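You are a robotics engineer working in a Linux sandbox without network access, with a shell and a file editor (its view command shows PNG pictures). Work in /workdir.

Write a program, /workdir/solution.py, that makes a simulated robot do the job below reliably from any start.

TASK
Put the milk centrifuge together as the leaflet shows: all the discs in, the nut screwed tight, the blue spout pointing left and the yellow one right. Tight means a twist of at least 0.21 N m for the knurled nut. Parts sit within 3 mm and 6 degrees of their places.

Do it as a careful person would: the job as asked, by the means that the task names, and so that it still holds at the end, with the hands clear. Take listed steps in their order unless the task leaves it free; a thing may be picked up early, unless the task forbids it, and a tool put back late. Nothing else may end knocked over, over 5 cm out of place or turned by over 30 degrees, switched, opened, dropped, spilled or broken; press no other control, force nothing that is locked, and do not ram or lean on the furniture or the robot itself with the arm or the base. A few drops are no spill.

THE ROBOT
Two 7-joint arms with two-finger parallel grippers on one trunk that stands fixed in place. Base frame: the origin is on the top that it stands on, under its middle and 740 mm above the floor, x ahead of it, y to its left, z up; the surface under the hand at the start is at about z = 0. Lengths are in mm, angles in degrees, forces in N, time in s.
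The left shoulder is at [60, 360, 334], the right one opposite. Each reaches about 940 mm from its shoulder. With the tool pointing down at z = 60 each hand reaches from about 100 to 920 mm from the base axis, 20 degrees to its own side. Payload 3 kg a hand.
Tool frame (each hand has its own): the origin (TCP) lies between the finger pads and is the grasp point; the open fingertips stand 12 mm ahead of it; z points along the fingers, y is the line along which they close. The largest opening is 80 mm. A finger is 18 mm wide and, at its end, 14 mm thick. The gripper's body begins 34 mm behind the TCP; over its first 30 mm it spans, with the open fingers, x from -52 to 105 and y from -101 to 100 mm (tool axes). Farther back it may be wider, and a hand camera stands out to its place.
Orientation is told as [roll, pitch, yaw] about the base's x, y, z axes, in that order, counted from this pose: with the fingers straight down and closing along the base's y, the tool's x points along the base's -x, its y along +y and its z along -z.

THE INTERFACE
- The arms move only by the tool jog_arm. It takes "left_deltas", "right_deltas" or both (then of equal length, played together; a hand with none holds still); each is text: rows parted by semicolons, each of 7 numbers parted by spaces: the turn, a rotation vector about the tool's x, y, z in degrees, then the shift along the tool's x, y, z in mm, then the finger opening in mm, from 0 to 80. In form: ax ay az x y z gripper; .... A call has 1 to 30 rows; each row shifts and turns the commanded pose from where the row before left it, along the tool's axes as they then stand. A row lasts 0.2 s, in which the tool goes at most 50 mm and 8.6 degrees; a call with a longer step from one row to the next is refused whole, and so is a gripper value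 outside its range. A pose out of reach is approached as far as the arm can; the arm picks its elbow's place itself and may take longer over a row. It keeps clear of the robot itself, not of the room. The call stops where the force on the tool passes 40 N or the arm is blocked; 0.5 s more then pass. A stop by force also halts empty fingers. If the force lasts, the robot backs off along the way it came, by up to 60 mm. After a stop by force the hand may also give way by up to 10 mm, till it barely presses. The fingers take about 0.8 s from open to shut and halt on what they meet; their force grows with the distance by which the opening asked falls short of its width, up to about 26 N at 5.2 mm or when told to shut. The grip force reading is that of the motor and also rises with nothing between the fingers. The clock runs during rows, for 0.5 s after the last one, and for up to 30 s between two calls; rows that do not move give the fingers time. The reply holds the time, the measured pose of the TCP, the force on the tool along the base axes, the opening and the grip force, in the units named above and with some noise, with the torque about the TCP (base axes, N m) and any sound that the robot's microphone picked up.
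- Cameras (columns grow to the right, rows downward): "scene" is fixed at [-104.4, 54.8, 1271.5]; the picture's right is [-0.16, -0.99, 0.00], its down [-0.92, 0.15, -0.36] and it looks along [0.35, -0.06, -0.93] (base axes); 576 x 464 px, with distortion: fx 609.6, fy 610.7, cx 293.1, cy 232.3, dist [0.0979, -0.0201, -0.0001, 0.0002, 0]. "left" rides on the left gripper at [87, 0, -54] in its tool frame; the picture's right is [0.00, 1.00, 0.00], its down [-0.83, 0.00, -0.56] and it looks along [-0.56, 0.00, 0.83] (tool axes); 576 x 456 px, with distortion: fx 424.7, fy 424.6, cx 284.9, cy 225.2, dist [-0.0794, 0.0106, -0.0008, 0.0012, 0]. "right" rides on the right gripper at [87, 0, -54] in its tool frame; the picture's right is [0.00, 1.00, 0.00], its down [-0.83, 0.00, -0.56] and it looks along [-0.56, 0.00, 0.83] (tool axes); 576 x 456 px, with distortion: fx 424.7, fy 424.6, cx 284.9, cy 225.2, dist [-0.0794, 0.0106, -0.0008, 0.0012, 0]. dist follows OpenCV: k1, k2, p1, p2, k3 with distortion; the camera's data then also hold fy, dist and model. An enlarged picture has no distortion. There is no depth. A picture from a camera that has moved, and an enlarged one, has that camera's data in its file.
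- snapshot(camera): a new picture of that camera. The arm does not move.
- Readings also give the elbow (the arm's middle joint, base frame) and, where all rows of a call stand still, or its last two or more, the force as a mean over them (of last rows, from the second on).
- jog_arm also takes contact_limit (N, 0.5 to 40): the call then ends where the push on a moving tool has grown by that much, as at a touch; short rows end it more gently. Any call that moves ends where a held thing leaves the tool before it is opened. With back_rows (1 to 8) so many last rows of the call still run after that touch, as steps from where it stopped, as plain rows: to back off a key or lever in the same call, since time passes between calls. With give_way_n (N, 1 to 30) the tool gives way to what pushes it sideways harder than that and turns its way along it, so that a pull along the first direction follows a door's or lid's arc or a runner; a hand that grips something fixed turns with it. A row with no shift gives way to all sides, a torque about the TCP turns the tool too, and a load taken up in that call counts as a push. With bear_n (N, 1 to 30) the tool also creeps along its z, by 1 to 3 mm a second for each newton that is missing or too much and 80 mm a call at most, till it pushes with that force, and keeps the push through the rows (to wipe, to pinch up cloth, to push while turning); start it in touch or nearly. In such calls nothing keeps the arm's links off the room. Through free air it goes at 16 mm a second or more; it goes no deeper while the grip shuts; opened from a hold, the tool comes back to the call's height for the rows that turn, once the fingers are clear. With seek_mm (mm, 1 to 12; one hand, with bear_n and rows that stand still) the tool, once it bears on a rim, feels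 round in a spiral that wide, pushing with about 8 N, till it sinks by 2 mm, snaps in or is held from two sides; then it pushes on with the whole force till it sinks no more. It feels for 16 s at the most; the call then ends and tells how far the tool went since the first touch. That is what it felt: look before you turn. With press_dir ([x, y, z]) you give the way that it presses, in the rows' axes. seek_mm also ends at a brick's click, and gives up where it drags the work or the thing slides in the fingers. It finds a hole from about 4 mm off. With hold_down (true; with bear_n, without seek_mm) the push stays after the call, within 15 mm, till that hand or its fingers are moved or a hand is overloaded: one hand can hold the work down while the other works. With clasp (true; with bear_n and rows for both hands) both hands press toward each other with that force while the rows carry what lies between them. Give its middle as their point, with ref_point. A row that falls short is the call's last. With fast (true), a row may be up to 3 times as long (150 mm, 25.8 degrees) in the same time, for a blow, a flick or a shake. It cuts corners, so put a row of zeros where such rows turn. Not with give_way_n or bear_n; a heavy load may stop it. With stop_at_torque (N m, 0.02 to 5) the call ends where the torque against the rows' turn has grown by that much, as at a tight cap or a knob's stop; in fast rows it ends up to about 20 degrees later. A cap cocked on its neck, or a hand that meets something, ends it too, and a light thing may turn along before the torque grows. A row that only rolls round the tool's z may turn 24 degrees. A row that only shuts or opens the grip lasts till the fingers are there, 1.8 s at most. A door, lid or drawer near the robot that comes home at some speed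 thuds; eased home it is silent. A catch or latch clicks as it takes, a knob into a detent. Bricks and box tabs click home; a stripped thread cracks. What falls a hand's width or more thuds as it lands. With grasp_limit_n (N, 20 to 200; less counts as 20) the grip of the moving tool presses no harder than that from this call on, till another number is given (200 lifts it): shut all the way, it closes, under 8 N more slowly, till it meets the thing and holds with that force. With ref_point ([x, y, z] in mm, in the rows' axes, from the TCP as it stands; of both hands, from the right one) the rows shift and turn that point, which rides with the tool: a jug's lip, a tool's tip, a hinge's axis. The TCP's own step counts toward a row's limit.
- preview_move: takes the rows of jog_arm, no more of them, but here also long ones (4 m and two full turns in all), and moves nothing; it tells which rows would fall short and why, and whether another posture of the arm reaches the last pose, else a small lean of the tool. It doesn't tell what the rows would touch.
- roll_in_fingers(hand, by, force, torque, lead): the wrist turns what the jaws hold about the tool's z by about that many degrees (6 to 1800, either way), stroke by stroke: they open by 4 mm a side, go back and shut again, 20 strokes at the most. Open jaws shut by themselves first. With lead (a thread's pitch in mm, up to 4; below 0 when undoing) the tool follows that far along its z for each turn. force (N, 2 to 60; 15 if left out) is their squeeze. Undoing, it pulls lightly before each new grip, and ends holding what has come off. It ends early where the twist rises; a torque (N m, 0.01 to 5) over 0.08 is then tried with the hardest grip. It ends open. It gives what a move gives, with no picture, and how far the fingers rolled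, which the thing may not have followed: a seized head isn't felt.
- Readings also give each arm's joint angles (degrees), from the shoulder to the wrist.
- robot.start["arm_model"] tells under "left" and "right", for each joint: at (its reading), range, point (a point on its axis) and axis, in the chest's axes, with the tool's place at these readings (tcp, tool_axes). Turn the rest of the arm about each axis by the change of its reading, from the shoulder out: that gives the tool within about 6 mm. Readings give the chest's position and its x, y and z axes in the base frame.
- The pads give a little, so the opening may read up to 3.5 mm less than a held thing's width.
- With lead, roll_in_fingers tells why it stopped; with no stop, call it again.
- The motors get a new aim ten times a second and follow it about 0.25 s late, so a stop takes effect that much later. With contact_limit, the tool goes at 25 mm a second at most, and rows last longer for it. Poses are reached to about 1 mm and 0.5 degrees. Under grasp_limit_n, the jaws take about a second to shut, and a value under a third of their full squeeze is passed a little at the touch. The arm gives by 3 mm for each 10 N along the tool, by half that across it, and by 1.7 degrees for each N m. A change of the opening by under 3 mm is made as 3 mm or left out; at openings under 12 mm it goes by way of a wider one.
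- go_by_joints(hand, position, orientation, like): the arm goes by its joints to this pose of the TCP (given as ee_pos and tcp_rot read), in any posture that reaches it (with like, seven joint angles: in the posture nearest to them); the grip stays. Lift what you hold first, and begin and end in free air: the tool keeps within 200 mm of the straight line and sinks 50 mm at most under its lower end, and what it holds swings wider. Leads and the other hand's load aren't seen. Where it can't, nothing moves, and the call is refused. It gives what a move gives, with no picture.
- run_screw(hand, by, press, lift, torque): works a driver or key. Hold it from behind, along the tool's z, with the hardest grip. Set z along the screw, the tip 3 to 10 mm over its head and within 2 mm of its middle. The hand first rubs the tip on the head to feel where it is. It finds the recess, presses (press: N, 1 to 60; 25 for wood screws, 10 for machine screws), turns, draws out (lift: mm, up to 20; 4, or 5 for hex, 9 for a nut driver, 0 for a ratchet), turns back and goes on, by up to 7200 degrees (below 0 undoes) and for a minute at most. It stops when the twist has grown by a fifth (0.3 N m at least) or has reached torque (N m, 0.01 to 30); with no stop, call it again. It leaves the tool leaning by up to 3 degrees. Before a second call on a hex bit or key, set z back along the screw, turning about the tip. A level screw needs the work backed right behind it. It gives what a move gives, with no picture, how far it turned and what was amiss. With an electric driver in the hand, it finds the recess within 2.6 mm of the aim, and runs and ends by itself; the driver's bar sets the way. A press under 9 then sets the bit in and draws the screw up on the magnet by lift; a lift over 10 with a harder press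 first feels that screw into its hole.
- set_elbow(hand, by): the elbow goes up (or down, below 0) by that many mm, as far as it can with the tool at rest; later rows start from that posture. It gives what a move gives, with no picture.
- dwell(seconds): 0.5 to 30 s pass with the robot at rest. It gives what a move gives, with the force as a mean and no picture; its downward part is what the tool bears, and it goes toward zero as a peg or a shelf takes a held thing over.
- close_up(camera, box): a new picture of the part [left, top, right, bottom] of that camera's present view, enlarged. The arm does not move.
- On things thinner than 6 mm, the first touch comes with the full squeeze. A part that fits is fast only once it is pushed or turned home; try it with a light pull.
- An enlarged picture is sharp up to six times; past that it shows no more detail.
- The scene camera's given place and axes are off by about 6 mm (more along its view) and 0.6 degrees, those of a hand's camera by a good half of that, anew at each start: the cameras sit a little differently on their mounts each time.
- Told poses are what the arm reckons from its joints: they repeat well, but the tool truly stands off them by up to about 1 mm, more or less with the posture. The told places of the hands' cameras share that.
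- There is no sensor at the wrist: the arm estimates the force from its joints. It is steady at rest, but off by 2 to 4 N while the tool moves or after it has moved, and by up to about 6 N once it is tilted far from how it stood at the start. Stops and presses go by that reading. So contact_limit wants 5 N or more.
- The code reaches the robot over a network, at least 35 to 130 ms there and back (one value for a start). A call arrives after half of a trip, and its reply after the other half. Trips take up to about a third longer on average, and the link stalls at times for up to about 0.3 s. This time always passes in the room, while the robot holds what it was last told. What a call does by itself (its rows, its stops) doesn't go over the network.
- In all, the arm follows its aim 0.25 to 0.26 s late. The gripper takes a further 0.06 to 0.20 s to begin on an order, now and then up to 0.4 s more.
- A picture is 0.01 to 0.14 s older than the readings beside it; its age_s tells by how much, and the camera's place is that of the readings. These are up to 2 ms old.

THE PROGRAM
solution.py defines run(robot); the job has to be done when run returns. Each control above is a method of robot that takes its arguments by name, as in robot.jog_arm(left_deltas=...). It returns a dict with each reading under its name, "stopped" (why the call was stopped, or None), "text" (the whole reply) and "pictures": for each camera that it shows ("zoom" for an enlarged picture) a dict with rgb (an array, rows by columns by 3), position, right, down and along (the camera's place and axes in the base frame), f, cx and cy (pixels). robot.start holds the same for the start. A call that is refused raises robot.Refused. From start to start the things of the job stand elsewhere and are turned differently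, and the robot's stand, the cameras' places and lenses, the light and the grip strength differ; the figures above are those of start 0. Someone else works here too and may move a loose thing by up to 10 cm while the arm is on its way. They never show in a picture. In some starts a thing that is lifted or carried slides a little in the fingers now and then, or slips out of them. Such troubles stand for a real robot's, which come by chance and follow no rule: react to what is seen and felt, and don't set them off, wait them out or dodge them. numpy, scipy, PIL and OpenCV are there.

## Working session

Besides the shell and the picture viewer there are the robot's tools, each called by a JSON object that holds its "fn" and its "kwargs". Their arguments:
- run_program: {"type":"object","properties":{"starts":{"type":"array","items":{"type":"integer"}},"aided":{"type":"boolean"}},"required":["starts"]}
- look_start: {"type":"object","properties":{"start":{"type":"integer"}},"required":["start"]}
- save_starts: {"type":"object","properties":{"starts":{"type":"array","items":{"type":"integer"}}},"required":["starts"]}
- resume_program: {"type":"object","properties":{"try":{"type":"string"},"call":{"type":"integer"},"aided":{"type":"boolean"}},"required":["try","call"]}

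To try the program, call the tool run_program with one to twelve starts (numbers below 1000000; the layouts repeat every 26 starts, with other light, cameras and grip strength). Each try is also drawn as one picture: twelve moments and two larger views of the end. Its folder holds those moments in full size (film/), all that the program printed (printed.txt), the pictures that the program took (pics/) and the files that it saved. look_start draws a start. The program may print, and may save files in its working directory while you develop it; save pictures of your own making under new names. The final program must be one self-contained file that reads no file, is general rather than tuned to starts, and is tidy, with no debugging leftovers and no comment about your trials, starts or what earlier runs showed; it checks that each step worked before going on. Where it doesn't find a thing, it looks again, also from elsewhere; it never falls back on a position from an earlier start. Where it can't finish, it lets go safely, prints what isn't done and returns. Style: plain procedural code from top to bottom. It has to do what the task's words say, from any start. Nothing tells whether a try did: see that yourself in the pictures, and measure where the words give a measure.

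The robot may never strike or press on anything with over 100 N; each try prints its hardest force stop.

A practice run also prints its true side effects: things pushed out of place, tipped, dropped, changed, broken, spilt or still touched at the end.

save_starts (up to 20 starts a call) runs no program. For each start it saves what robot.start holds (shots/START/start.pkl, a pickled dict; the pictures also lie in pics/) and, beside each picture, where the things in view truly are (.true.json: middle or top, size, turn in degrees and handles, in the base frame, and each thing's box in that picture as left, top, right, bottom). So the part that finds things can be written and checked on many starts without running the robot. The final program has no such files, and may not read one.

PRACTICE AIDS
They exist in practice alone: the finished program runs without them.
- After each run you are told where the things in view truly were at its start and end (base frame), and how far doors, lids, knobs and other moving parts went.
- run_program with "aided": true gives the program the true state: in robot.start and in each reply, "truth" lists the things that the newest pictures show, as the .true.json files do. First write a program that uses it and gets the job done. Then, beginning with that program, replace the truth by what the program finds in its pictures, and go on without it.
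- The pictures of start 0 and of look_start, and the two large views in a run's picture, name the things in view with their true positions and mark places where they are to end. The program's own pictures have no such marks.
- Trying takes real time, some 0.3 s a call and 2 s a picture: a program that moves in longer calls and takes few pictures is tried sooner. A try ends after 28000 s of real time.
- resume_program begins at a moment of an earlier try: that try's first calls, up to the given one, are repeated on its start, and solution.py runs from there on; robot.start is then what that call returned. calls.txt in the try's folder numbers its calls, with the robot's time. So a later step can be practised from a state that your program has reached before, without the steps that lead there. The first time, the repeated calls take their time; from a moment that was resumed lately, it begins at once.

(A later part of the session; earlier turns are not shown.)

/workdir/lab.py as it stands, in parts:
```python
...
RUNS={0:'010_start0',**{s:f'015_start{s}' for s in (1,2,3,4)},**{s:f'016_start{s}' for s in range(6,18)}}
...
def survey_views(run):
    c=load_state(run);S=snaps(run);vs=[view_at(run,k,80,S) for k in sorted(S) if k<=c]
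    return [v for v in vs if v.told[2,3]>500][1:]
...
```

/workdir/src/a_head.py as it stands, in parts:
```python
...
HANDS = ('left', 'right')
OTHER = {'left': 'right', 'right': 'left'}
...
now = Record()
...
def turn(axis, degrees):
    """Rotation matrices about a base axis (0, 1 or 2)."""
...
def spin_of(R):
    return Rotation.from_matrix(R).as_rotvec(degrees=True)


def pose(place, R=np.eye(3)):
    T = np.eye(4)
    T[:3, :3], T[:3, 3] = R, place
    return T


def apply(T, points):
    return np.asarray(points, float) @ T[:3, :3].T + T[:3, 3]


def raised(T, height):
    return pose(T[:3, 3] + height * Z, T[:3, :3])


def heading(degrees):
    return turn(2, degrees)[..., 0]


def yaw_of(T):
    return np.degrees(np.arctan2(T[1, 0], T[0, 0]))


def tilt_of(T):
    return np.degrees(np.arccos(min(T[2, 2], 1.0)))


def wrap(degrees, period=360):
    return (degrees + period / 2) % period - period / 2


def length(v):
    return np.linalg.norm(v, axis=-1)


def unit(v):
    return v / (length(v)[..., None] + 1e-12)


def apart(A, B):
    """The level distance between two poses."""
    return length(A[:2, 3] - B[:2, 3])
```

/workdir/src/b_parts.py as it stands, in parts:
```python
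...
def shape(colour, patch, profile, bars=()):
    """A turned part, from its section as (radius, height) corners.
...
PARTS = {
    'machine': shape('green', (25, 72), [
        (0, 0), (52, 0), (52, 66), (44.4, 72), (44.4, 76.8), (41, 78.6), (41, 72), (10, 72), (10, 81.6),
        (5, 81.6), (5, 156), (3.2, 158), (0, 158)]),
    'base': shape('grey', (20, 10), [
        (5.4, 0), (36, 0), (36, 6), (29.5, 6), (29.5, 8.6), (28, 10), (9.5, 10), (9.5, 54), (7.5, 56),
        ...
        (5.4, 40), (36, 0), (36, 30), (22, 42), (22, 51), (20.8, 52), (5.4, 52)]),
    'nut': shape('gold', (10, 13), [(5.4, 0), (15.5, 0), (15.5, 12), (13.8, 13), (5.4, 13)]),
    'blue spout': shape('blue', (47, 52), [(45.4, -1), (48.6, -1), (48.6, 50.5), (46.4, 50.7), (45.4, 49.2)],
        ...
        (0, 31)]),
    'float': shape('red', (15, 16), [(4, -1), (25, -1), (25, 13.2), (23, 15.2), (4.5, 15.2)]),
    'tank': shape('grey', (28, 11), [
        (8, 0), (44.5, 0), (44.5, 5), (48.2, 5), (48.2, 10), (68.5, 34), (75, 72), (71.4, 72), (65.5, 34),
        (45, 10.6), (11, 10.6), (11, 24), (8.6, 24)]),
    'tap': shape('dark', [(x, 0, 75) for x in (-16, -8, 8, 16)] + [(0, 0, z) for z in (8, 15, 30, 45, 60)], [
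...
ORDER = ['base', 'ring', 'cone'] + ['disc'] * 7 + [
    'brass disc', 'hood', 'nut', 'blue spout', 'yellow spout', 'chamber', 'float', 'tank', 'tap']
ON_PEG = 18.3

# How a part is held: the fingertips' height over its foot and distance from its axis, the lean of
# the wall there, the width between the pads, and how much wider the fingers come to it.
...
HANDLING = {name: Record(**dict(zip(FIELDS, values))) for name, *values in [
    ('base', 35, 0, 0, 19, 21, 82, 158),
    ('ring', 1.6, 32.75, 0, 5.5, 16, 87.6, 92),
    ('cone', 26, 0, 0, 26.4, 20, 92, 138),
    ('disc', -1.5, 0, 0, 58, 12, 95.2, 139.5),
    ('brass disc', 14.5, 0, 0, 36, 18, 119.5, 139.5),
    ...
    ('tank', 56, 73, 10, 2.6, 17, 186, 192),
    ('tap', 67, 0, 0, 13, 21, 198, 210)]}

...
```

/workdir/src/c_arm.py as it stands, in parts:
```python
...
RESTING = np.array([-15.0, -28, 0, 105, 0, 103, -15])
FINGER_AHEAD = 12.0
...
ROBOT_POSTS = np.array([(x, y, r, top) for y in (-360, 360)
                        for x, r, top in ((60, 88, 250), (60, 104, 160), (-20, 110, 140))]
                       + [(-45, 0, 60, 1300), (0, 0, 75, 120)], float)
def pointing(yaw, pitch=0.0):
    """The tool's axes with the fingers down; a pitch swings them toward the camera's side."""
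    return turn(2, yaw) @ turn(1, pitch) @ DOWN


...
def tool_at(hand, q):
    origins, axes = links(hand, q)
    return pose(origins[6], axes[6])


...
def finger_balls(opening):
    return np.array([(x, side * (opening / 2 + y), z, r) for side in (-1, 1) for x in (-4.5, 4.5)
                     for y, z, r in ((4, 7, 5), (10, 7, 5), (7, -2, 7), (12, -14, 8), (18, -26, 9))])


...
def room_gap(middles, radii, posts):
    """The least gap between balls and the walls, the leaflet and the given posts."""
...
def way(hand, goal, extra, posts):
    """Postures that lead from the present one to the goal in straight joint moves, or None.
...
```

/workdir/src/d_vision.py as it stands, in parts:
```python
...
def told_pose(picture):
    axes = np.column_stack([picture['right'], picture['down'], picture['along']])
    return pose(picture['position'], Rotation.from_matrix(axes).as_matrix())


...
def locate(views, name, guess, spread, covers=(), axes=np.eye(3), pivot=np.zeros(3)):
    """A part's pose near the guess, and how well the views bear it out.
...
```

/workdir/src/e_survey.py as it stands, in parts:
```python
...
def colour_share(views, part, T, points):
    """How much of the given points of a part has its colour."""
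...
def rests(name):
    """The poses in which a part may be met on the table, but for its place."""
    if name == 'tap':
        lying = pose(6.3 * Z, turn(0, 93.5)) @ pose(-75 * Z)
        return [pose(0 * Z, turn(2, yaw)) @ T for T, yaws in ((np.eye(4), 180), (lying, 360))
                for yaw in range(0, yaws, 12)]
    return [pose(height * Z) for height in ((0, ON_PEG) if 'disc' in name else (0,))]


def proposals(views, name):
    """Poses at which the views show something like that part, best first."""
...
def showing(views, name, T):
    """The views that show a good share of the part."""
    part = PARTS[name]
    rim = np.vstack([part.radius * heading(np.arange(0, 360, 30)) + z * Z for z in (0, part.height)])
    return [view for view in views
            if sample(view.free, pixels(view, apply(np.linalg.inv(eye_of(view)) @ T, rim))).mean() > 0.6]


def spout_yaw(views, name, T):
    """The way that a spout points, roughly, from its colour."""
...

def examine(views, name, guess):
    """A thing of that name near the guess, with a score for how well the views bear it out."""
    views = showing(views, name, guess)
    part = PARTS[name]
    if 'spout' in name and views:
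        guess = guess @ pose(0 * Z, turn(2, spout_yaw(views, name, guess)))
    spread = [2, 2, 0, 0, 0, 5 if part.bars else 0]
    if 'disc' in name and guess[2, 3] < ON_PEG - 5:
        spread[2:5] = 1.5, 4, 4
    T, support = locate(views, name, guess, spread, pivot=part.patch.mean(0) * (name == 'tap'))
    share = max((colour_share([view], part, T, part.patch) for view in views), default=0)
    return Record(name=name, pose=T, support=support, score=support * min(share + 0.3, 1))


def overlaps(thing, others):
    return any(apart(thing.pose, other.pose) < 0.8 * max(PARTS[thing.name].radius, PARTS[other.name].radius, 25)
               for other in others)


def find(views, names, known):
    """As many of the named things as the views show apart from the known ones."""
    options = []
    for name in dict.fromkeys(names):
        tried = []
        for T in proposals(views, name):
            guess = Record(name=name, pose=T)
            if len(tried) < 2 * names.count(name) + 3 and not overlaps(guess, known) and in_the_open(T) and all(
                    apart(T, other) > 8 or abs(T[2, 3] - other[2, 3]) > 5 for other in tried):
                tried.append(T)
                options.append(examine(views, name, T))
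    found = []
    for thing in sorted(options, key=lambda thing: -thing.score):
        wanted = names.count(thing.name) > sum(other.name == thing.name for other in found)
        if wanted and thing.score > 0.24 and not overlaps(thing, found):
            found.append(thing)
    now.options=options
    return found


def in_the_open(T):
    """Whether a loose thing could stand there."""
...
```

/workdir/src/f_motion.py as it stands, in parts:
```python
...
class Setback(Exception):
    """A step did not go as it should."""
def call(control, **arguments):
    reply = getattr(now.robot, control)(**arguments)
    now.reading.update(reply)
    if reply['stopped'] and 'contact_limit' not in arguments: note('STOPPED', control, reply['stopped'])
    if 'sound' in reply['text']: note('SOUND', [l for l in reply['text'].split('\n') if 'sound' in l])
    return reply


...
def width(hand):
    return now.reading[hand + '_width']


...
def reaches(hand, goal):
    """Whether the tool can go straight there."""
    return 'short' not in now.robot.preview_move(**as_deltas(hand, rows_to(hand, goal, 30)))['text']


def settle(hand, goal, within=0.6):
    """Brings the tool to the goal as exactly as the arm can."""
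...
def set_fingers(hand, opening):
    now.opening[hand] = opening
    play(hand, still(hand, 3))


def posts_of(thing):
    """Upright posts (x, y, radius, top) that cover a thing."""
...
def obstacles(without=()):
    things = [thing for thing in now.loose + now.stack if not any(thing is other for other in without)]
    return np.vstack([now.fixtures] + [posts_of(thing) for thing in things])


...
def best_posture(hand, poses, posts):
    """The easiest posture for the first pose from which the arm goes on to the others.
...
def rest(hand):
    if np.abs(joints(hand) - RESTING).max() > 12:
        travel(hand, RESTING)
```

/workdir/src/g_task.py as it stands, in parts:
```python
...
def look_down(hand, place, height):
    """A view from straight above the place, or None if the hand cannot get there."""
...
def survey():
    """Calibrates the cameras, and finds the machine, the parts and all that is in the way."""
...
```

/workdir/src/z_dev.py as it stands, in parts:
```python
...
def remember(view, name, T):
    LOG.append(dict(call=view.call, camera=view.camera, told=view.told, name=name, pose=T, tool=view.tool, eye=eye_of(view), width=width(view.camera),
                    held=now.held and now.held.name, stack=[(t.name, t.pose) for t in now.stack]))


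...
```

View /workdir/v/s.png

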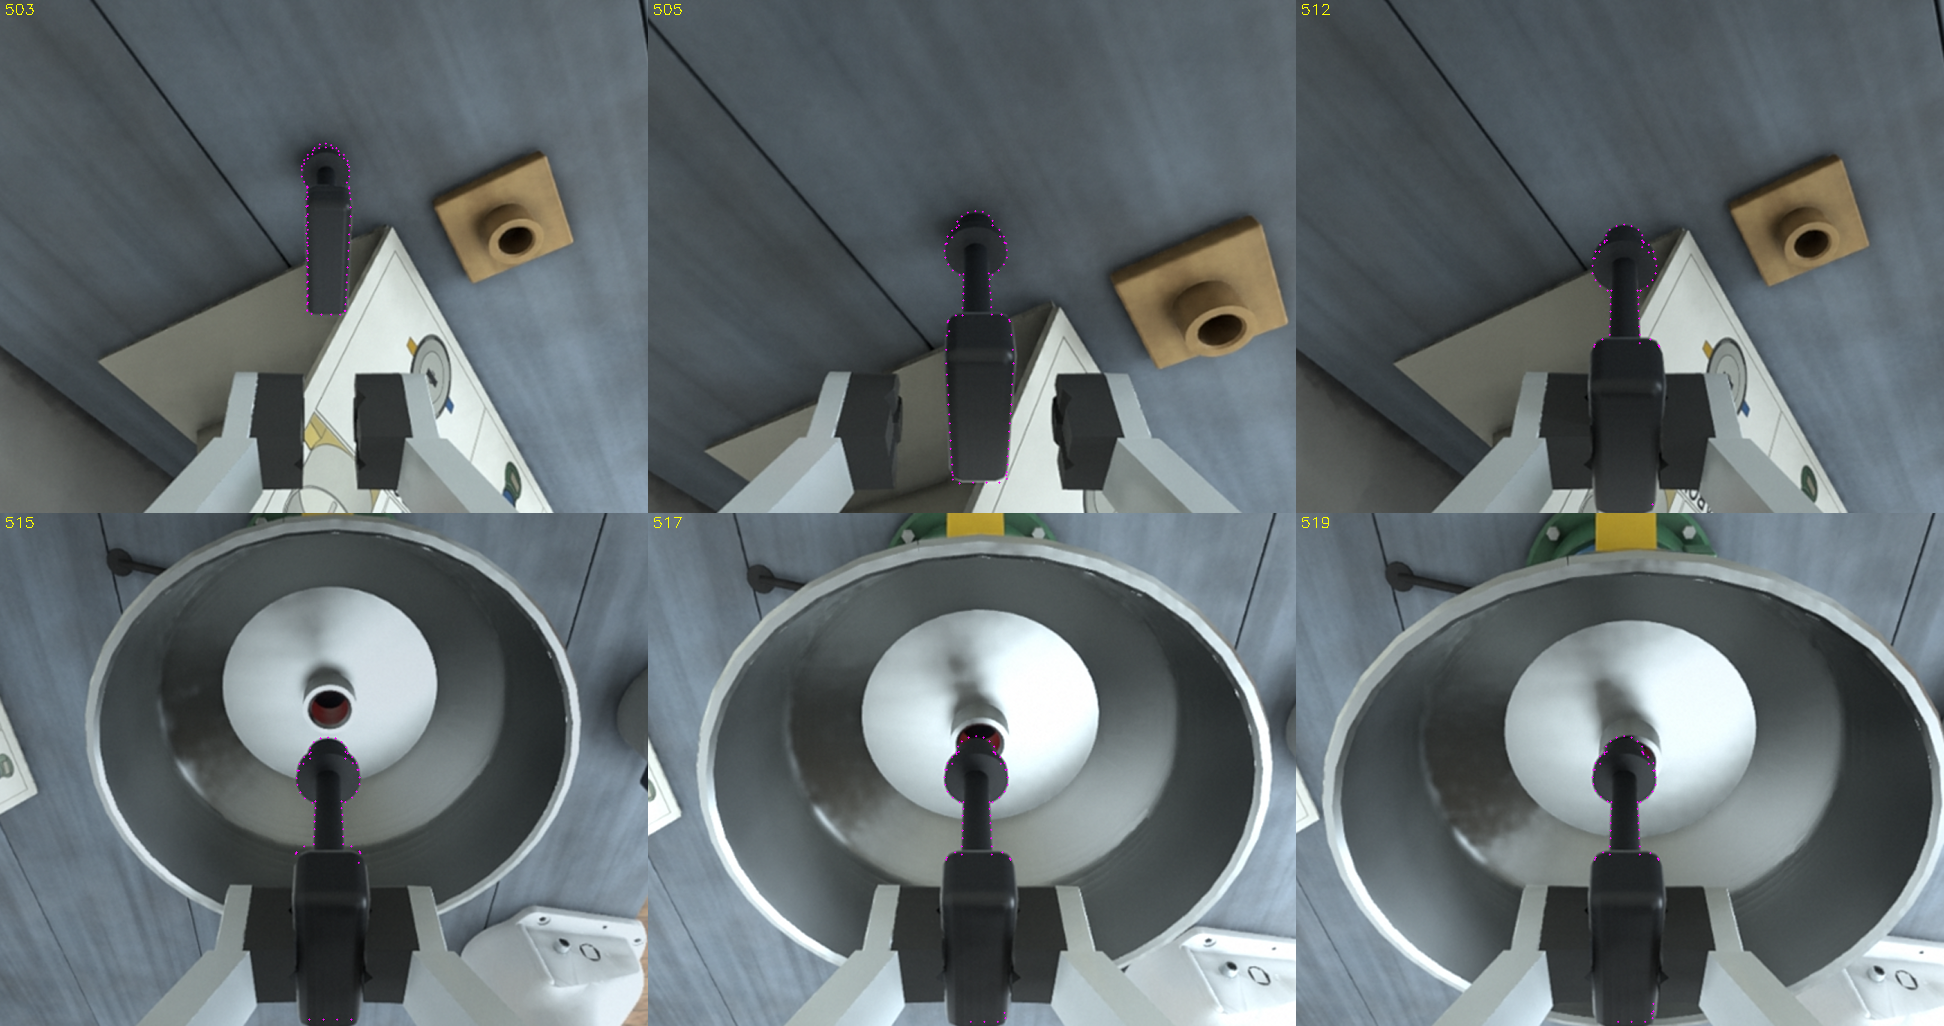

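```bash
cd /workdir; python3 - <<'EOF'
s=open('src/b_parts.py').read()
s=s.replace("""'nut': shape('gold', (10, 13), [(5.4, 0), (15.5, 0), (15.5, 12), (13.8, 13), (5.4, 13)]),""",
"""'nut': shape('gold', (10, 14), [(5.2, 0), (15.5, 0), (15.5, 11.8), (14.5, 12.9), (13.6, 14), (5.2, 14)]),""")
s=s.replace("""[(4, -1), (25, -1), (25, 13.2), (23, 15.2), (4.5, 15.2)]),""","""[(4, 0), (23, 0), (24.8, 2), (24.8, 14), (22.9, 16), (6, 16), (4, 14)]),""")
s=s.replace("""        (8, 0), (44.5, 0), (44.5, 5), (48.2, 5), (48.2, 10), (68.5, 34), (75, 72), (71.4, 72), (65.5, 34),
        (45, 10.6), (11, 10.6), (11, 24), (8.6, 24)]),""","""        (7.5, 0), (44.5, 0), (44.5, 5), (48.2, 5), (48.2, 9), (68.2, 31.2), (75, 72), (71.2, 72), (65, 33.8),
        (44.8, 10.8), (10.8, 10.8), (10.8, 23), (8.7, 23), (7.5, 21)]),""")
s=s.replace("ON_PEG = 18.3\n","ON_PEG = 18.3\nLYING = pose(6.3 * Z, turn(0, 93.5)) @ pose(-75 * Z)\n")
s=s.replace("('tap', 67, 0, 0, 13, 21, 198, 210)","('tap', 67, 0, 0, 13, 21, 197, 209)")
open('src/b_parts.py','w').write(s)

s=open('src/e_survey.py').read()
s=s.replace("""        lying = pose(6.3 * Z, turn(0, 93.5)) @ pose(-75 * Z)
        return [pose(0 * Z, turn(2, yaw)) @ T for T, yaws in ((np.eye(4), 180), (lying, 360))
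                for yaw in range(0, yaws, 12)]""","""        return [pose(0 * Z, turn(2, yaw)) @ T for T, yaws in ((np.eye(4), 180), (LYING, 360))
                for yaw in range(0, yaws, 12)]""")
a=s.index('def examine(');
s=s[:a]+'''def examine(views, name, guess):
    """A thing of that name near the guess, with a score for how well the views bear it out."""
    views = showing(views, name, guess)
    part = PARTS[name]
    if 'spout' in name and views:
        guess = guess @ pose(0 * Z, turn(2, spout_yaw(views, name, guess)))
    spread = [2, 2, 0, 0, 0, 5 if part.bars else 0]
    if 'disc' in name and guess[2, 3] < ON_PEG - 5:
        spread[2:5] = 2.5, 7, 7
    T, support = locate(views, name, guess, spread, pivot=part.height / 2 * Z)
    share = max((colour_share([view], part, T, part.patch) for view in views), default=0)
    doubts = sum(other.name == name and apart(other.pose, T) < 15 for other in now.mistaken)
    return Record(name=name, pose=T, support=support, score=support * min(share + 0.3, 1) * 0.75 ** doubts)


def overlaps(thing, others):
    middles = [apply(each.pose, PARTS[each.name].height / 2 * Z)[:2] for each in [thing, *others]]
    return any(length(middle - middles[0]) < 0.8 * max(PARTS[thing.name].radius, PARTS[other.name].radius, 25)
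               for other, middle in zip(others, middles[1:]))


def find(views, names, known):
    """As many of the named things as the views show apart from the known ones."""
    options = []
    for name in dict.fromkeys(names):
        tried = []
        for T in proposals(views, name):
            guess = Record(name=name, pose=T)
            if len(tried) < 2 * names.count(name) + 4 and not overlaps(guess, known) and could_be(guess) and all(
                    apart(T, other) > 8 or abs(T[2, 3] - other[2, 3]) > 5 for other in tried):
                tried.append(T)
                options.append(examine(views, name, T))
    found = []
    for thing in sorted(options, key=lambda thing: -thing.score):
        wanted = names.count(thing.name) > sum(other.name == thing.name for other in found)
        if wanted and thing.score > 0.22 and not overlaps(thing, found) and could_be(thing):
            found.append(thing)
    now.options=options
    return found


def in_the_open(T):
    """Whether a place lies on the free part of the table."""
    x, y, _ = apply(np.linalg.inv(now.leaflet), T[:3, 3])
    return (x < 0 or abs(y) > 210) and x < 200 and abs(y) < 635 and apart(T, now.machine) > 65


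def could_be(thing):
    """Whether there is room for a thing where it seems to be."""
    if thing.name == 'tap':
        rod = apply(thing.pose, np.arange(4, 80, 10)[:, None] * Z)
        if room_gap(rod, np.full(len(rod), 4), np.vstack([now.fixtures, ROBOT_POSTS - (0, 0, 12, 0)])) < 0:
            return False
    return in_the_open(thing.pose)
'''
open('src/e_survey.py','w').write(s)
EOF
cat > src/h_pick.py <<'EOF'


# ---------------------------------------------------------------- keeping track of the loose parts

def missing():
    """The names of the parts whose whereabouts are not known."""
    names = list(ORDER)
    for thing in now.stack[1:] + now.loose + ([now.held] if now.held else []):
        names.remove(thing.name)
    return names


def forget(thing):
    now.loose = [other for other in now.loose if other is not thing]


def lose(thing, why):
    """Notes that a thing is not where it was taken to be."""
    forget(thing)
    now.mistaken.append(thing)
    now.hints = [thing.pose[:2, 3]]
    raise Setback(why)


def search(hints):
    """Looks for the missing parts, first where the hints say and then all over the table."""
    y = now.machine[1, 3]
    around = [hint + 130 * heading(angle)[:2] for hint in hints for angle in (0, 90, 180, 270)]
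    all_over = [(ahead, y + aside) for aside in (-480, -240, 0, 240, 480) for ahead in (250, 520)]
    for place in [*hints, *around, *all_over]:
        if not missing():
            return
        hand = 'left' if place[1] > 0 else 'right'
        view = look_down(hand, place, 430) or look_down(OTHER[hand], place, 430)
        if view:
            found = find([view], missing(), now.loose)
            note('search', np.array(place), missing(), [(t.name, t.pose[:3, 3], round(float(t.score), 2)) for t in found])
            now.loose += found
    now.mistaken = []


def review(hand, thing):
    """Makes sure that a thing and its neighbours still are where they were; says whether they are."""
    view = look_down(hand, thing.pose[:2, 3], 430)
    moved = []
    for other in now.loose if view else ():
        if apart(other.pose, thing.pose) < 170 + PARTS[other.name].radius and showing([view], other.name, other.pose):
            seen = examine([view], other.name, other.pose)
            note('   review', other.name, seen.support, apart(seen.pose, other.pose))
            if seen.support < 0.2 or apart(seen.pose, other.pose) > 6:
                note('moved?', other.name, other.pose[:3, 3], seen.pose[:3, 3], seen.support)
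                moved.append(other)
    for other in moved:
        forget(other)
    if moved:
        search([other.pose[:2, 3] for other in moved])
    return not moved


def measure(view, thing, spread):
    """Measures a loose thing anew from close by."""
    part = PARTS[thing.name]
    swivel, lean = 3 * bool(part.bars), 1.5 * (thing.name != 'tap')
    T, support = locate([view], thing.name, thing.pose, (spread, spread, 1, lean, lean, swivel), pivot=part.height / 2 * Z)
    note('measured', thing.name, T[:3, 3], (T - thing.pose)[:3, 3], 'tilt', tilt_of(T), support)
    for height in (0, ON_PEG):
        if abs(T[2, 3] - height) < 3 and tilt_of(T) < 3.5:
            level = pose([*T[:2, 3], height], turn(2, yaw_of(T)))
            T, support = locate([view], thing.name, level, (1, 1, 0.2, 0, 0, swivel))
            note('   level', T[:3, 3], support)
    remember(view, thing.name, T)
    if support < 0.22:
        lose(thing, 'the %s is not where it was' % thing.name)
    thing.pose = T


# ---------------------------------------------------------------- planning a grip

# The hand's pitch and its height over the grip, in the order in which they are tried.
APPROACHES = [(0, 65), (20, 65), (42, 65), (0, 25), (32, 45), (-8, 45)]


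def seat_of(name):
    """Where the next part of that name belongs."""
    height = HANDLING[name].seat + 3.5 * sum(thing.name == name for thing in now.stack)
    yaw = yaw_of(now.machine) + (-90 if name == 'yellow spout' else 90)
    return pose(now.machine[:3, 3] + height * Z, turn(2, yaw))


def lying(thing):
    return tilt_of(thing.pose) > 45


def clearance(thing):
    """How far above its grip the fingers are clear of a thing."""
    tips = 15 if 'spout' in thing.name else HANDLING[thing.name].tips
    return 25 if lying(thing) else PARTS[thing.name].height + 5 - tips


def grips(thing, pitch):
    """The ways to hold a thing with the hand at that pitch.

    Each gives the tool's pose in the thing's frame, the width between the pads, and whether the
    thing can be put into the machine with it.
    """
    name, how = thing.name, HANDLING[thing.name]
    tips = pose(-turn(1, pitch) @ (9 * np.sign(pitch), 0, -FINGER_AHEAD), pointing(0, pitch))
    if lying(thing):
        for x, z, yaws, span in ((0, 75, (90, -90), 43), (0, 55, (90, -90), 8), (0, 30, (90, -90), 8),
                                 (14, 75, (0, 180), 12), (-14, 75, (0, 180), 12)):
            for yaw in yaws:
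                yield pose((x, -6, z), turn(0, -90) @ turn(2, yaw)) @ tips, span, (span, yaw) == (43, -90) and pitch > 40
        return
    final = {'ring': pitch > 40, 'nut': pitch == 0, 'float': pitch == 0, 'blue spout': False}.get(name, True)
    for side in (1, -1) if how.out else (1,):
        for yaw in range(0, 360, 90 if name == 'tap' else 15):
            T = pose(0 * Z, turn(2, yaw)) @ pose((0, side * how.out, how.tips), turn(0, -side * how.lean)) @ tips
            if 'spout' not in name or abs(wrap(yaw + side * 90)) > 35:
                yield T, 43 if name == 'tap' and yaw % 180 else how.width, final
    if 'spout' in name:
        yield pose((84 - 0.3 * pitch, 0, 27), pointing(0, pitch)), 21, pitch > 35 or name == 'yellow spout'
        if pitch == 0:
            yield pose((84, 0, 27), pointing(180)), 21, True


def lowest(name, grip, seat):
    """The lowest height to which a held part's foot is taken; discs slide down the rest of the way."""
    if name == 'disc':
        return max(127 - np.linalg.inv(grip)[2, 3], seat[2, 3] - 2.5)
    return seat[2, 3] + {'ring': 1.5, 'nut': 6}.get(name, -2.5)


def placing(hand, name, grip):
    """The easiest way to bring a held part to its seat: the ease, the posture over it and the seat."""
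    options = []
    for yaw in {'tap': (0, 180), 'blue spout': (0,), 'yellow spout': (0,)}.get(name, range(0, 360, 30)):
        seat = seat_of(name) @ pose(0 * Z, turn(2, yaw))
        heights = max(HANDLING[name].entry, 158) + 30, lowest(name, grip, seat)
        poses = [raised(seat, height - seat[2, 3]) @ np.linalg.inv(grip) for height in heights]
        options.append((*best_posture(hand, poses, obstacles(now.stack)), seat))
    return max(options, key=lambda option: option[0])


def finger_room(T, opening, posts):
    """The gap between the open fingers at T and what stands round them."""
    balls = finger_balls(opening)
    middles = apply(T, balls[:, :3])
    under = (middles[:, 2] - balls[:, 3]).min() + 3
    return min(room_gap(middles, balls[:, 3], posts), 10 * under if under < 0 else 99)


def pick_plans(thing, posts, final):
    """Ways to pick a thing up, best first; if final, only those with which it can be put in."""
    plans = []
    for pitch, hover in APPROACHES:
        hover, places = max(hover, clearance(thing) + 5), {}
        for index, (hold, span, fit) in enumerate(grips(thing, pitch)):
            T, grip, opening = thing.pose @ hold, np.linalg.inv(hold), span + HANDLING[thing.name].spare
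            room = finger_room(T, opening, posts)
            for hand in HANDS if fit or not final else ():
                ease, q = best_posture(hand, [raised(T, hover), T], posts)
                kind = (hand, index if PARTS[thing.name].bars else round(grip[1, 3]))
                if ease > -np.inf and kind not in places:
                    places[kind] = placing(hand, thing.name, grip)[0] if final else 50
                if ease > -np.inf and places[kind] > -np.inf:
                    ease += 0.5 * places[kind] + 2 * min(room, 8) + 10 * min(room, 0) - 0.4 * abs(pitch)
                    plans.append(Record(thing=thing, hand=hand, grip=grip, span=span, opening=opening, posture=q,
                                        ease=ease, room=room, pitch=pitch, hover=hover))
        if ease_of(plans) > 50:
            break
    return sorted(plans, key=lambda plan: -plan.ease)


def ease_of(plans):
    return max([plan.ease for plan in plans], default=-np.inf)


# ---------------------------------------------------------------- picking up

def in_tool(view, name, guess, spread, covers=()):
    """A held part's pose in the tool's frame, and how well the view bears it out."""
    T, support = locate([view], name, view.tool @ guess, spread, covers, view.tool[:3, :3], np.linalg.inv(guess)[:3, 3])
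    return np.linalg.inv(view.tool) @ T, support


def check_grip(view, covers=()):
    """Follows how the held part has slid in the fingers since they shut on it."""
    held = now.held
    same, support = in_tool(view, held.name, held.seen, (0.1, 0.1, 0.1, 0.1, 0.1, 0), covers)
    slid, better = in_tool(view, held.name, held.seen, (2, 0.7, 3, 1.5, 4, 2 * bool(PARTS[held.name].bars)), covers)
    note('in hand', held.name, 'same', support, 'slid', better, (slid - held.seen)[:3, 3], spin_of((slid @ np.linalg.inv(held.seen))[:3, :3]), width(held.hand))
    remember(view, held.name, view.tool @ slid)
    if max(support, better) < 0.17 or width(held.hand) < 0.4 * held.span:
        raise Setback('the %s has slipped' % held.name)
    if better > 1.15 * support + 0.02:
        held.grip, held.seen = slid @ np.linalg.inv(held.seen) @ held.grip, slid


def grasp(thing, hand, grip, span):
    """Lowers the open fingers round a thing and shuts them; says whether they hold it."""
    name, goal, opening = thing.name, thing.pose @ np.linalg.inv(grip), now.opening[hand]
    settle(hand, raised(goal, clearance(thing)))
    lower(hand, goal, 3)
    note('down', (tool(hand) - goal)[:3, 3], now.reading[hand + '_force'])
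    if tool(hand)[2, 3] > goal[2, 3] + 5:
        raise Setback('the fingers do not get down to the %s' % name)
    set_fingers(hand, 0)
    note('shut', width(hand), now.reading[hand + '_grip_force'], now.reading[hand + '_force'])
    if not max(span - 5, 0.4 * span) < width(hand) < span + 2.5:
        set_fingers(hand, opening)
        return False
    view, swivel = look(hand), 1.5 * bool(PARTS[name].bars)
    T, support = locate([view], name, thing.pose, (1, 1, 0.2, 0.2, 0.2, swivel), pivot=np.linalg.inv(grip)[:3, 3])
    grip = np.linalg.inv(view.tool) @ T
    seen, better = in_tool(view, name, grip, (1, 0.7, 1, 1, 1.5, swivel))
    now.held = Record(name=name, hand=hand, span=span, grip=grip, seen=seen, home=T)
    note('gripped', grip[:3, 3], (T - thing.pose)[:3, 3], support, 'free', (seen - grip)[:3, 3], spin_of((seen @ np.linalg.inv(grip))[:3, :3]), better)
    remember(view, name, T)
    return True


def approach(plans):
    """Brings a hand over the thing that the plans are for; gives the plan that it follows."""
    thing = plans[0].thing
    if not review(plans[0].hand, thing):
        raise Setback('something has been moved')
    for plan in plans[now.retries % 2::2][:4] or plans:
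        with suppress(Setback):
            note('plan', thing.name, plan.hand, plan.posture, 'pitch', plan.pitch, 'span', plan.span, plan.ease, plan.room)
            travel(plan.hand, plan.posture)
            if reaches(plan.hand, thing.pose @ np.linalg.inv(plan.grip)):
                return plan
    raise Setback('no hand gets to the %s' % thing.name)


def pick(plans):
    plan = approach(plans)
    thing, hand = plan.thing, plan.hand
    set_fingers(hand, plan.opening)
    measure(look(hand), thing, 3)
    jog(hand, raised(thing.pose @ np.linalg.inv(plan.grip), clearance(thing)))
    measure(look(hand), thing, 1)
    if not grasp(thing, hand, plan.grip, plan.span):
        lose(thing, 'the fingers have missed the %s' % thing.name)
    forget(thing)
    if jog(hand, raised(tool(hand), 22), 4) or jog(hand, raised(tool(hand), plan.hover - 22), 15):
        raise Setback('the %s does not come up' % thing.name)
    check_grip(look(hand))


def release():
    """Opens the fingers a little and draws the hand up."""
    hand = now.held.hand
    set_fingers(hand, min(now.held.span + 9, 80))
    now.held = None
    jog(hand, raised(tool(hand), 25), 5)
    jog(hand, raised(tool(hand), 40))


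def free_places(name, home):
    """Poses at which a part would have room on the table, clear of the machine; the best first."""
    rest_pose = pose(0 * Z) if tilt_of(home) < 45 else pose(-40 * Y) @ LYING
    reach = max([PARTS[name].radius + 25] + [length(piece.corners).max() for piece in PARTS[name].bars])
    spots = np.array([(x, now.machine[1, 3] + y, 0) for x in range(240, 640, 20) for y in range(-560, 561, 20)])
    posts = np.vstack([obstacles(), ROBOT_POSTS + (0, 0, 50, 0), (*now.machine[:2, 3], 110, 300)])
    room = room_gap(spots[:, None] + 5 * Z, np.array([reach]), posts)
    worth = np.minimum(room, 50) - 0.05 * length(spots - home[:3, 3])
    chosen = []
    for spot in spots[np.argsort(-worth)][room[np.argsort(-worth)] > 0]:
        if len(chosen) < 8 and all(length(spot - other) > 70 for other in chosen):
            chosen.append(spot)
    return [[pose(spot, turn(2, yaw)) @ rest_pose for yaw in range(0, 360, 30)] for spot in chosen]


def put_aside():
    """Sets the held part down on a free spot of the table, from where it is easily put in."""
    held, posts, options = now.held, obstacles(), []
    for poses in free_places(held.name, held.home):
        tools = [T @ np.linalg.inv(held.grip) for T in poses]
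        ways = [(*best_posture(held.hand, [raised(T, 65), T], posts), T) for T in tools]
        for ease, q, T in sorted(ways, key=lambda option: -option[0])[:8 if PARTS[held.name].bars else 1]:
            if ease > 10:
                again = pick_plans(Record(name=held.name, pose=T @ held.grip), posts, True)
                options.append((min(ease + 30, ease_of(again)), q, T))
        if any(option[0] > 65 for option in options):
            break
    if not options:
        raise Setback('there is no room to put the %s down' % held.name)
    ease, q, T = max(options, key=lambda option: option[0])
    home = T @ held.grip
    note('aside', held.name, home[:3, 3], yaw_of(home), ease)
    travel(held.hand, q)
    with suppress(Setback):
        check_grip(look(held.hand))
    T = home @ np.linalg.inv(held.grip)
    jog(held.hand, raised(T, 14))
    lower(held.hand, raised(T, -3), 7)
    if width(held.hand) < 0.4 * held.span:
        raise Setback('the %s has slipped' % held.name)
    home[:2, 3] = (tool(held.hand) @ held.grip)[:2, 3]
    now.loose.append(Record(name=held.name, pose=home))
    release()


def shift(thing):
    """Moves a thing to a better place on the table; says whether it could."""
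    plans = pick_plans(thing, obstacles([thing]), False)
    if plans:
        pick(plans)
        put_aside()
    return bool(plans)


def covering(thing):
    """The loose things that lean on this one."""
    return [other for other in now.loose if other.pose[2, 3] > thing.pose[2, 3] + 1.5 and tilt_of(other.pose) > 3
            and not lying(other)
            and apart(thing.pose, other.pose) < PARTS[thing.name].radius + PARTS[other.name].radius - 1]


def make_room(name):
    """Moves aside what could hardly be reached once that part is on the machine."""
    posts = np.vstack([obstacles(now.loose), posts_of(Record(name=name, pose=seat_of(name)))])
    for thing in list(now.loose):
        if thing.name != name and apart(thing.pose, now.machine) < 250 and any(thing is other for other in now.loose):
            later = ease_of(pick_plans(thing, posts, False))
            if later < 30 and ease_of(pick_plans(thing, obstacles([thing]), False)) > later + 20:
                note('make room', thing.name, later)
                shift(thing)


def fetch(name):
    """Picks up a part of that name, after moving away whatever hinders that."""
    for _ in range(4):
        if name in missing():
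            search(now.hints)
        things = [thing for thing in now.loose if thing.name == name]
        if not things:
            raise Setback('the %s is not to be found' % name)
        things.sort(key=lambda thing: 99 * len(covering(thing)) - thing.pose[2, 3] + 9 * now.retries * now.dice.random())
        thing, plans = things[0], []
        if covering(thing) and shift(covering(thing)[0]):
            continue
        for other in things:
            if ease_of(plans) < 50 and (other is thing or not covering(other)):
                plans = max(plans, pick_plans(other, obstacles([other]), True), key=ease_of)
        thing = plans[0].thing if plans else thing
        if ease_of(plans) < 35:
            if ease_of(pick_plans(thing, obstacles([thing]), False)) > ease_of(plans) + 35 and shift(thing):
                continue
            neighbours = sorted((other for other in now.loose if other is not thing), key=lambda other: apart(other.pose, thing.pose))
            helpful = [other for other in neighbours[:3] if apart(other.pose, thing.pose) < 200
                       and ease_of(pick_plans(thing, obstacles([thing, other]), False)) > max(ease_of(plans) + 35, 0)]
            if helpful and shift(helpful[0]):
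                continue
        if plans:
            return pick(plans)
    raise Setback('no hand gets to the %s' % name)
EOF
cat > src/i_place.py <<'EOF'


# ---------------------------------------------------------------- putting in place

def stack_covers():
    return [(PARTS[thing.name], thing.pose) for thing in now.stack[:1] + now.stack[1:][-3:]]


def screw_down(hand):
    """Runs the nut down its thread until it is tight."""
    for _ in range(7):
        reply = call('roll_in_fingers', hand=hand, by=1200, force=15, torque=0.29, lead=1.5)
        now.opening[hand] = width(hand)
        note('rolled', reply['stopped'], reply['text'][-90:].replace('\n', '; '), tool(hand)[:3, 3])
        if 'torque asked' in reply['text']:
            return
    raise Setback('the nut does not get tight')


def insert(seat):
    """Lowers the held part onto its guide by touch; where it catches, it is tried a little aside."""
    held = now.held
    hand, name, how = held.hand, held.name, HANDLING[held.name]

    def at(height):
        return pose(miss) @ raised(seat, height - seat[2, 3]) @ np.linalg.inv(held.grip)

    floor = lowest(name, held.grip, seat)
    top = max(how.entry + 5, floor + 5, 162 if name in ('base', 'hood') else 0)
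    home = max(floor, how.entry if name == 'nut' else seat[2, 3])
    miss = np.zeros(3)
    if name == 'disc' and TEST: miss = 1.8 * heading(100 * len(now.stack))
    for attempt in range(8):
        settle(hand, at(top))
        before = tool(hand) @ held.grip
        check_grip(look(hand), stack_covers())
        if attempt:
            # A part that has caught is tipped in the fingers, away from the side that it must go to.
            tipped = ((tool(hand) @ held.grip)[:3, 2] - before[:3, 2]) @ tool(hand)[:3, :3] * (1, 4, 0)
            note('   tipped', np.degrees(tipped))
            if length(tipped) > 0.03 and attempt < 4:
                miss = miss - 1.1 * unit(tool(hand)[:3, :3] @ tipped * (1, 1, 0))
            else:
                miss = 1.5 * heading(137 * attempt)
        settle(hand, at(top), 0.4)
        lower(hand, at(floor), 4)
        T = tool(hand) @ held.grip
        note('lowered', T[:3, 3] - seat[:3, 3], 'home', home - seat[2, 3], now.reading[hand + '_force'])
        if T[2, 3] < home + 3 or (name == 'disc' and TEST and T[2, 3] < 130):
            return
    raise Setback('the %s does not go in' % name)


def sits(hand, name, seat):
    """The pose of a part that was let go over its seat, and whether it sits right."""
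    swivel = 3 * bool(PARTS[name].bars)
    view = look(hand)
    T, support = locate([view], name, seat, (2, 2, 3, 1.5, 1.5, swivel), stack_covers())
    note('seated', name, (T - seat)[:3, 3], 'tilt', tilt_of(T), 'yaw', wrap(yaw_of(T) - yaw_of(seat)), support)
    remember(view, name, T)
    level, level_support = locate([view], name, seat, (1.5, 1.5, 0.2, 0, 0, swivel), stack_covers())
    note('   level', (level - seat)[:3, 3], level_support)
    if level_support > 0.8 * support:
        T, support = level, level_support
    right = (support > 0.2 and apart(T, seat) < 2.6 and abs(T[2, 3] - seat[2, 3]) < 2.6 and tilt_of(T) < 4
             and (name == 'tap' or abs(wrap(yaw_of(T) - yaw_of(seat))) < 4))
    return T, right


def place():
    held = now.held
    hand, name = held.hand, held.name
    ease, q, seat = placing(hand, name, held.grip)
    note('place', name, q, ease)
    if ease == -np.inf:
        raise Setback('the %s cannot be put in with this grip' % name)
    travel(hand, q)
    view = look(hand)
    check_grip(view)
    under = now.stack[-1]
    T, support = locate([view], under.name, under.pose, (1, 1, 0.2, 0, 0, 0), [(PARTS[name], view.tool @ held.grip)])
    note('under', (T - now.machine)[:3, 3], support)
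    if name in ('float', 'tap') and support > 0.2:
        seat[:2, 3] = T[:2, 3]
    insert(seat)
    if name == 'nut':
        screw_down(hand)
    release()
    T, right = sits(hand, name, seat)
    note('RIGHT' if right else 'WRONG')
    now.stack.append(Record(name=name, pose=T))


# ---------------------------------------------------------------- the whole job

def back_off():
    """After a setback: draws the hands up, and puts down what is still held."""
    for hand in HANDS:
        rise = 50 if tool(hand)[2, 3] < 300 else 0
        if now.held and now.held.hand == hand and apart(tool(hand) @ now.held.grip, now.machine) < 20:
            rise = max(rise, 170 - (tool(hand) @ now.held.grip)[2, 3])
        if rise:
            jog(hand, raised(tool(hand), rise), 8)
    if now.held:
        hand = now.held.hand
        if width(hand) < 0.4 * now.held.span:
            now.held, now.hints = None, [tool(hand)[:2, 3]]
        else:
            put_aside()


def assemble(name):
    for now.retries in range(7):
        try:
            if now.retries:
                back_off()
            if name in ('base', 'hood', 'blue spout', 'yellow spout', 'chamber', 'tank'):
                make_room(name)
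            fetch(name)
            return place()
        except Setback as trouble:
            note('SETBACK', trouble)
            last = trouble
    raise last


def begin(robot):
    now.robot, now.reading, now.dice = robot, dict(robot.start), np.random.default_rng(0)
    now.limits = np.array(robot.start['arm_model']['right']['range'], float)
    now.mounts = {hand: np.linalg.inv(tool(hand)) @ told_pose(robot.start['pictures'][hand]) for hand in HANDS}
    now.corrections = {hand: np.eye(4) for hand in HANDS}
    now.opening = {hand: 80 for hand in HANDS}
    now.table, now.held, now.retries = {}, None, 0
    now.loose, now.stack, now.hints, now.mistaken = [], [], [], []


def run(robot):
    begin(robot)
    survey()
    for name in ORDER:
        assemble(name)
    for hand in HANDS:
        rest(hand)
EOF
sed -i "s/^LOG, SAID, VIEWS = .*/&\nTEST = False/" src/z_dev.py
cat > t15.py <<'EOF'
"""offline: the planning for every part in every logged layout, with picks faked"""
from lab import *
def pick(plans):
    p=plans[0];th=p.thing;forget(th);now.held=Record(name=th.name,hand=p.hand,span=p.span,grip=p.grip,seen=p.grip,home=th.pose)
    now.reading[p.hand+'_width']=p.span
    if p.ease<50 or p.room<1 or (p.pitch and th.name!='ring') or th.name in('tap','blue spout'):
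        print('    %s@%s d%.0f t%.0f y%.0f: %s hover %d pitch %d span %d ease %.0f room %.1f'%(th.name,th.pose[:3,3].round().astype(int).tolist(),apart(th.pose,now.machine),tilt_of(th.pose),yaw_of(th.pose),p.hand,p.hover,p.pitch,p.span,p.ease,p.room))
def travel(hand,q): now.fake=tool_at(hand,q)
def jog(hand,T,*a,**k): now.fake=T
lower=jog
def tool(hand): return now.fake
def look(hand): pass
def check_grip(v): pass
def release(): now.held=None
def search(h): pass
def note(*a):
    if a[0] in ('aside','make room'): print('    ',*a)
for s in [int(a) for a in sys.argv[1:]] or list(RUNS):
    vs=survey_views(RUNS[s]);t0=time.time();now.loose=find(vs,ORDER,[]);print(s,now.machine[:2,3],'missing',missing(),'%.0fs'%(time.time()-t0),'min score',min((round(float(t.score),2),t.name) for t in now.loose));t0=time.time()
    for h in HANDS: now.reading[h+'_joint angles']=RESTING;now.reading[h+'_width']=80
    for name in ORDER:
        try:
            if name in ('base', 'hood', 'blue spout', 'yellow spout', 'chamber', 'tank'): make_room(name)
            fetch(name)
        except Setback as e:
            print('    SETBACK',e)
            for t in now.loose:
                if t.name==name: forget(t);break
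        now.held=None;now.stack.append(Record(name=name,pose=seat_of(name)))
    print('   %.0fs'%(time.time()-t0))
EOF
(timeout 570 python3 t15.py 0 1 2 3 4 6 7 8 > v/a.txt 2>&1 &) ; timeout 570 python3 t15.py 12 11 16 9 10 13 14 15 17 > v/b.txt 2>&1; sleep 5; cat v/a.txt v/b.txt
```

```text
0 [ 309.6 -100.5] missing [] 53s min score (0.37, 'cone')
Traceback (most recent call last):
  File "src/f_motion.py", line 154, in swing
    reply = call('go_by_joints', hand=hand, position=T[:3, 3].tolist(), orientation=angles.tolist(),
  File "src/f_motion.py", line 10, in call
    reply = getattr(now.robot, control)(**arguments)
                    ^^^^^^^^^
AttributeError: 'types.SimpleNamespace' object has no attribute 'robot'

During handling of the above exception, another exception occurred:

Traceback (most recent call last):
  File "/workdir/t15.py", line 24, in <module>
    fetch(name)
    ~~~~~^^^^^^
  File "src/h_pick.py", line 357, in fetch
    return pick(plans)
  File "src/h_pick.py", line 237, in pick
    plan = approach(plans)
  File "src/h_pick.py", line 225, in approach
    if not review(plans[0].hand, thing):
           ~~~~~~^^^^^^^^^^^^^^^^^^^^^^
  File "src/h_pick.py", line 44, in review
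    view = look_down(hand, thing.pose[:2, 3], 430)
  File "src/g_task.py", line 15, in look_down
    travel(hand, q)
    ~~~~~~^^^^^^^^^
  File "src/f_motion.py", line 173, in travel
    if route and all(swing(hand, piece) for goal in route for piece in pieces(hand, joints(hand), goal)):
                 ~~~^^^^^^^^^^^^^^^^^^^^^^^^^^^^^^^^^^^^^^^^^^^^^^^^^^^^^^^^^^^^^^^^^^^^^^^^^^^^^^^^^^^^
  File "src/f_motion.py", line 173, in <genexpr>
    if route and all(swing(hand, piece) for goal in route for piece in pieces(hand, joints(hand), goal)):
                     ~~~~~^^^^^^^^^^^^^
  File "src/f_motion.py", line 156, in swing
    except now.robot.Refused:
           ^^^^^^^^^
AttributeError: 'types.SimpleNamespace' object has no attribute 'robot'
12 [ 309.6 -200.3] missing [] 53s min score (0.24, 'tap')
Traceback (most recent call last):
  File "src/f_motion.py", line 154, in swing
    reply = call('go_by_joints', hand=hand, position=T[:3, 3].tolist(), orientation=angles.tolist(),
  File "src/f_motion.py", line 10, in call
    reply = getattr(now.robot, control)(**arguments)
                    ^^^^^^^^^
AttributeError: 'types.SimpleNamespace' object has no attribute 'robot'

During handling of the above exception, another exception occurred:

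Traceback (most recent call last):
  File "/workdir/t15.py", line 24, in <module>
    fetch(name)
    ~~~~~^^^^^^
  File "src/h_pick.py", line 357, in fetch
    return pick(plans)
  File "src/h_pick.py", line 237, in pick
    plan = approach(plans)
  File "src/h_pick.py", line 225, in approach
    if not review(plans[0].hand, thing):
           ~~~~~~^^^^^^^^^^^^^^^^^^^^^^
  File "src/h_pick.py", line 44, in review
    view = look_down(hand, thing.pose[:2, 3], 430)
  File "src/g_task.py", line 15, in look_down
    travel(hand, q)
    ~~~~~~^^^^^^^^^
  File "src/f_motion.py", line 173, in travel
    if route and all(swing(hand, piece) for goal in route for piece in pieces(hand, joints(hand), goal)):
                 ~~~^^^^^^^^^^^^^^^^^^^^^^^^^^^^^^^^^^^^^^^^^^^^^^^^^^^^^^^^^^^^^^^^^^^^^^^^^^^^^^^^^^^^
  File "src/f_motion.py", line 173, in <genexpr>
    if route and all(swing(hand, piece) for goal in route for piece in pieces(hand, joints(hand), goal)):
                     ~~~~~^^^^^^^^^^^^^
  File "src/f_motion.py", line 156, in swing
    except now.robot.Refused:
           ^^^^^^^^^
AttributeError: 'types.SimpleNamespace' object has no attribute 'robot'
```

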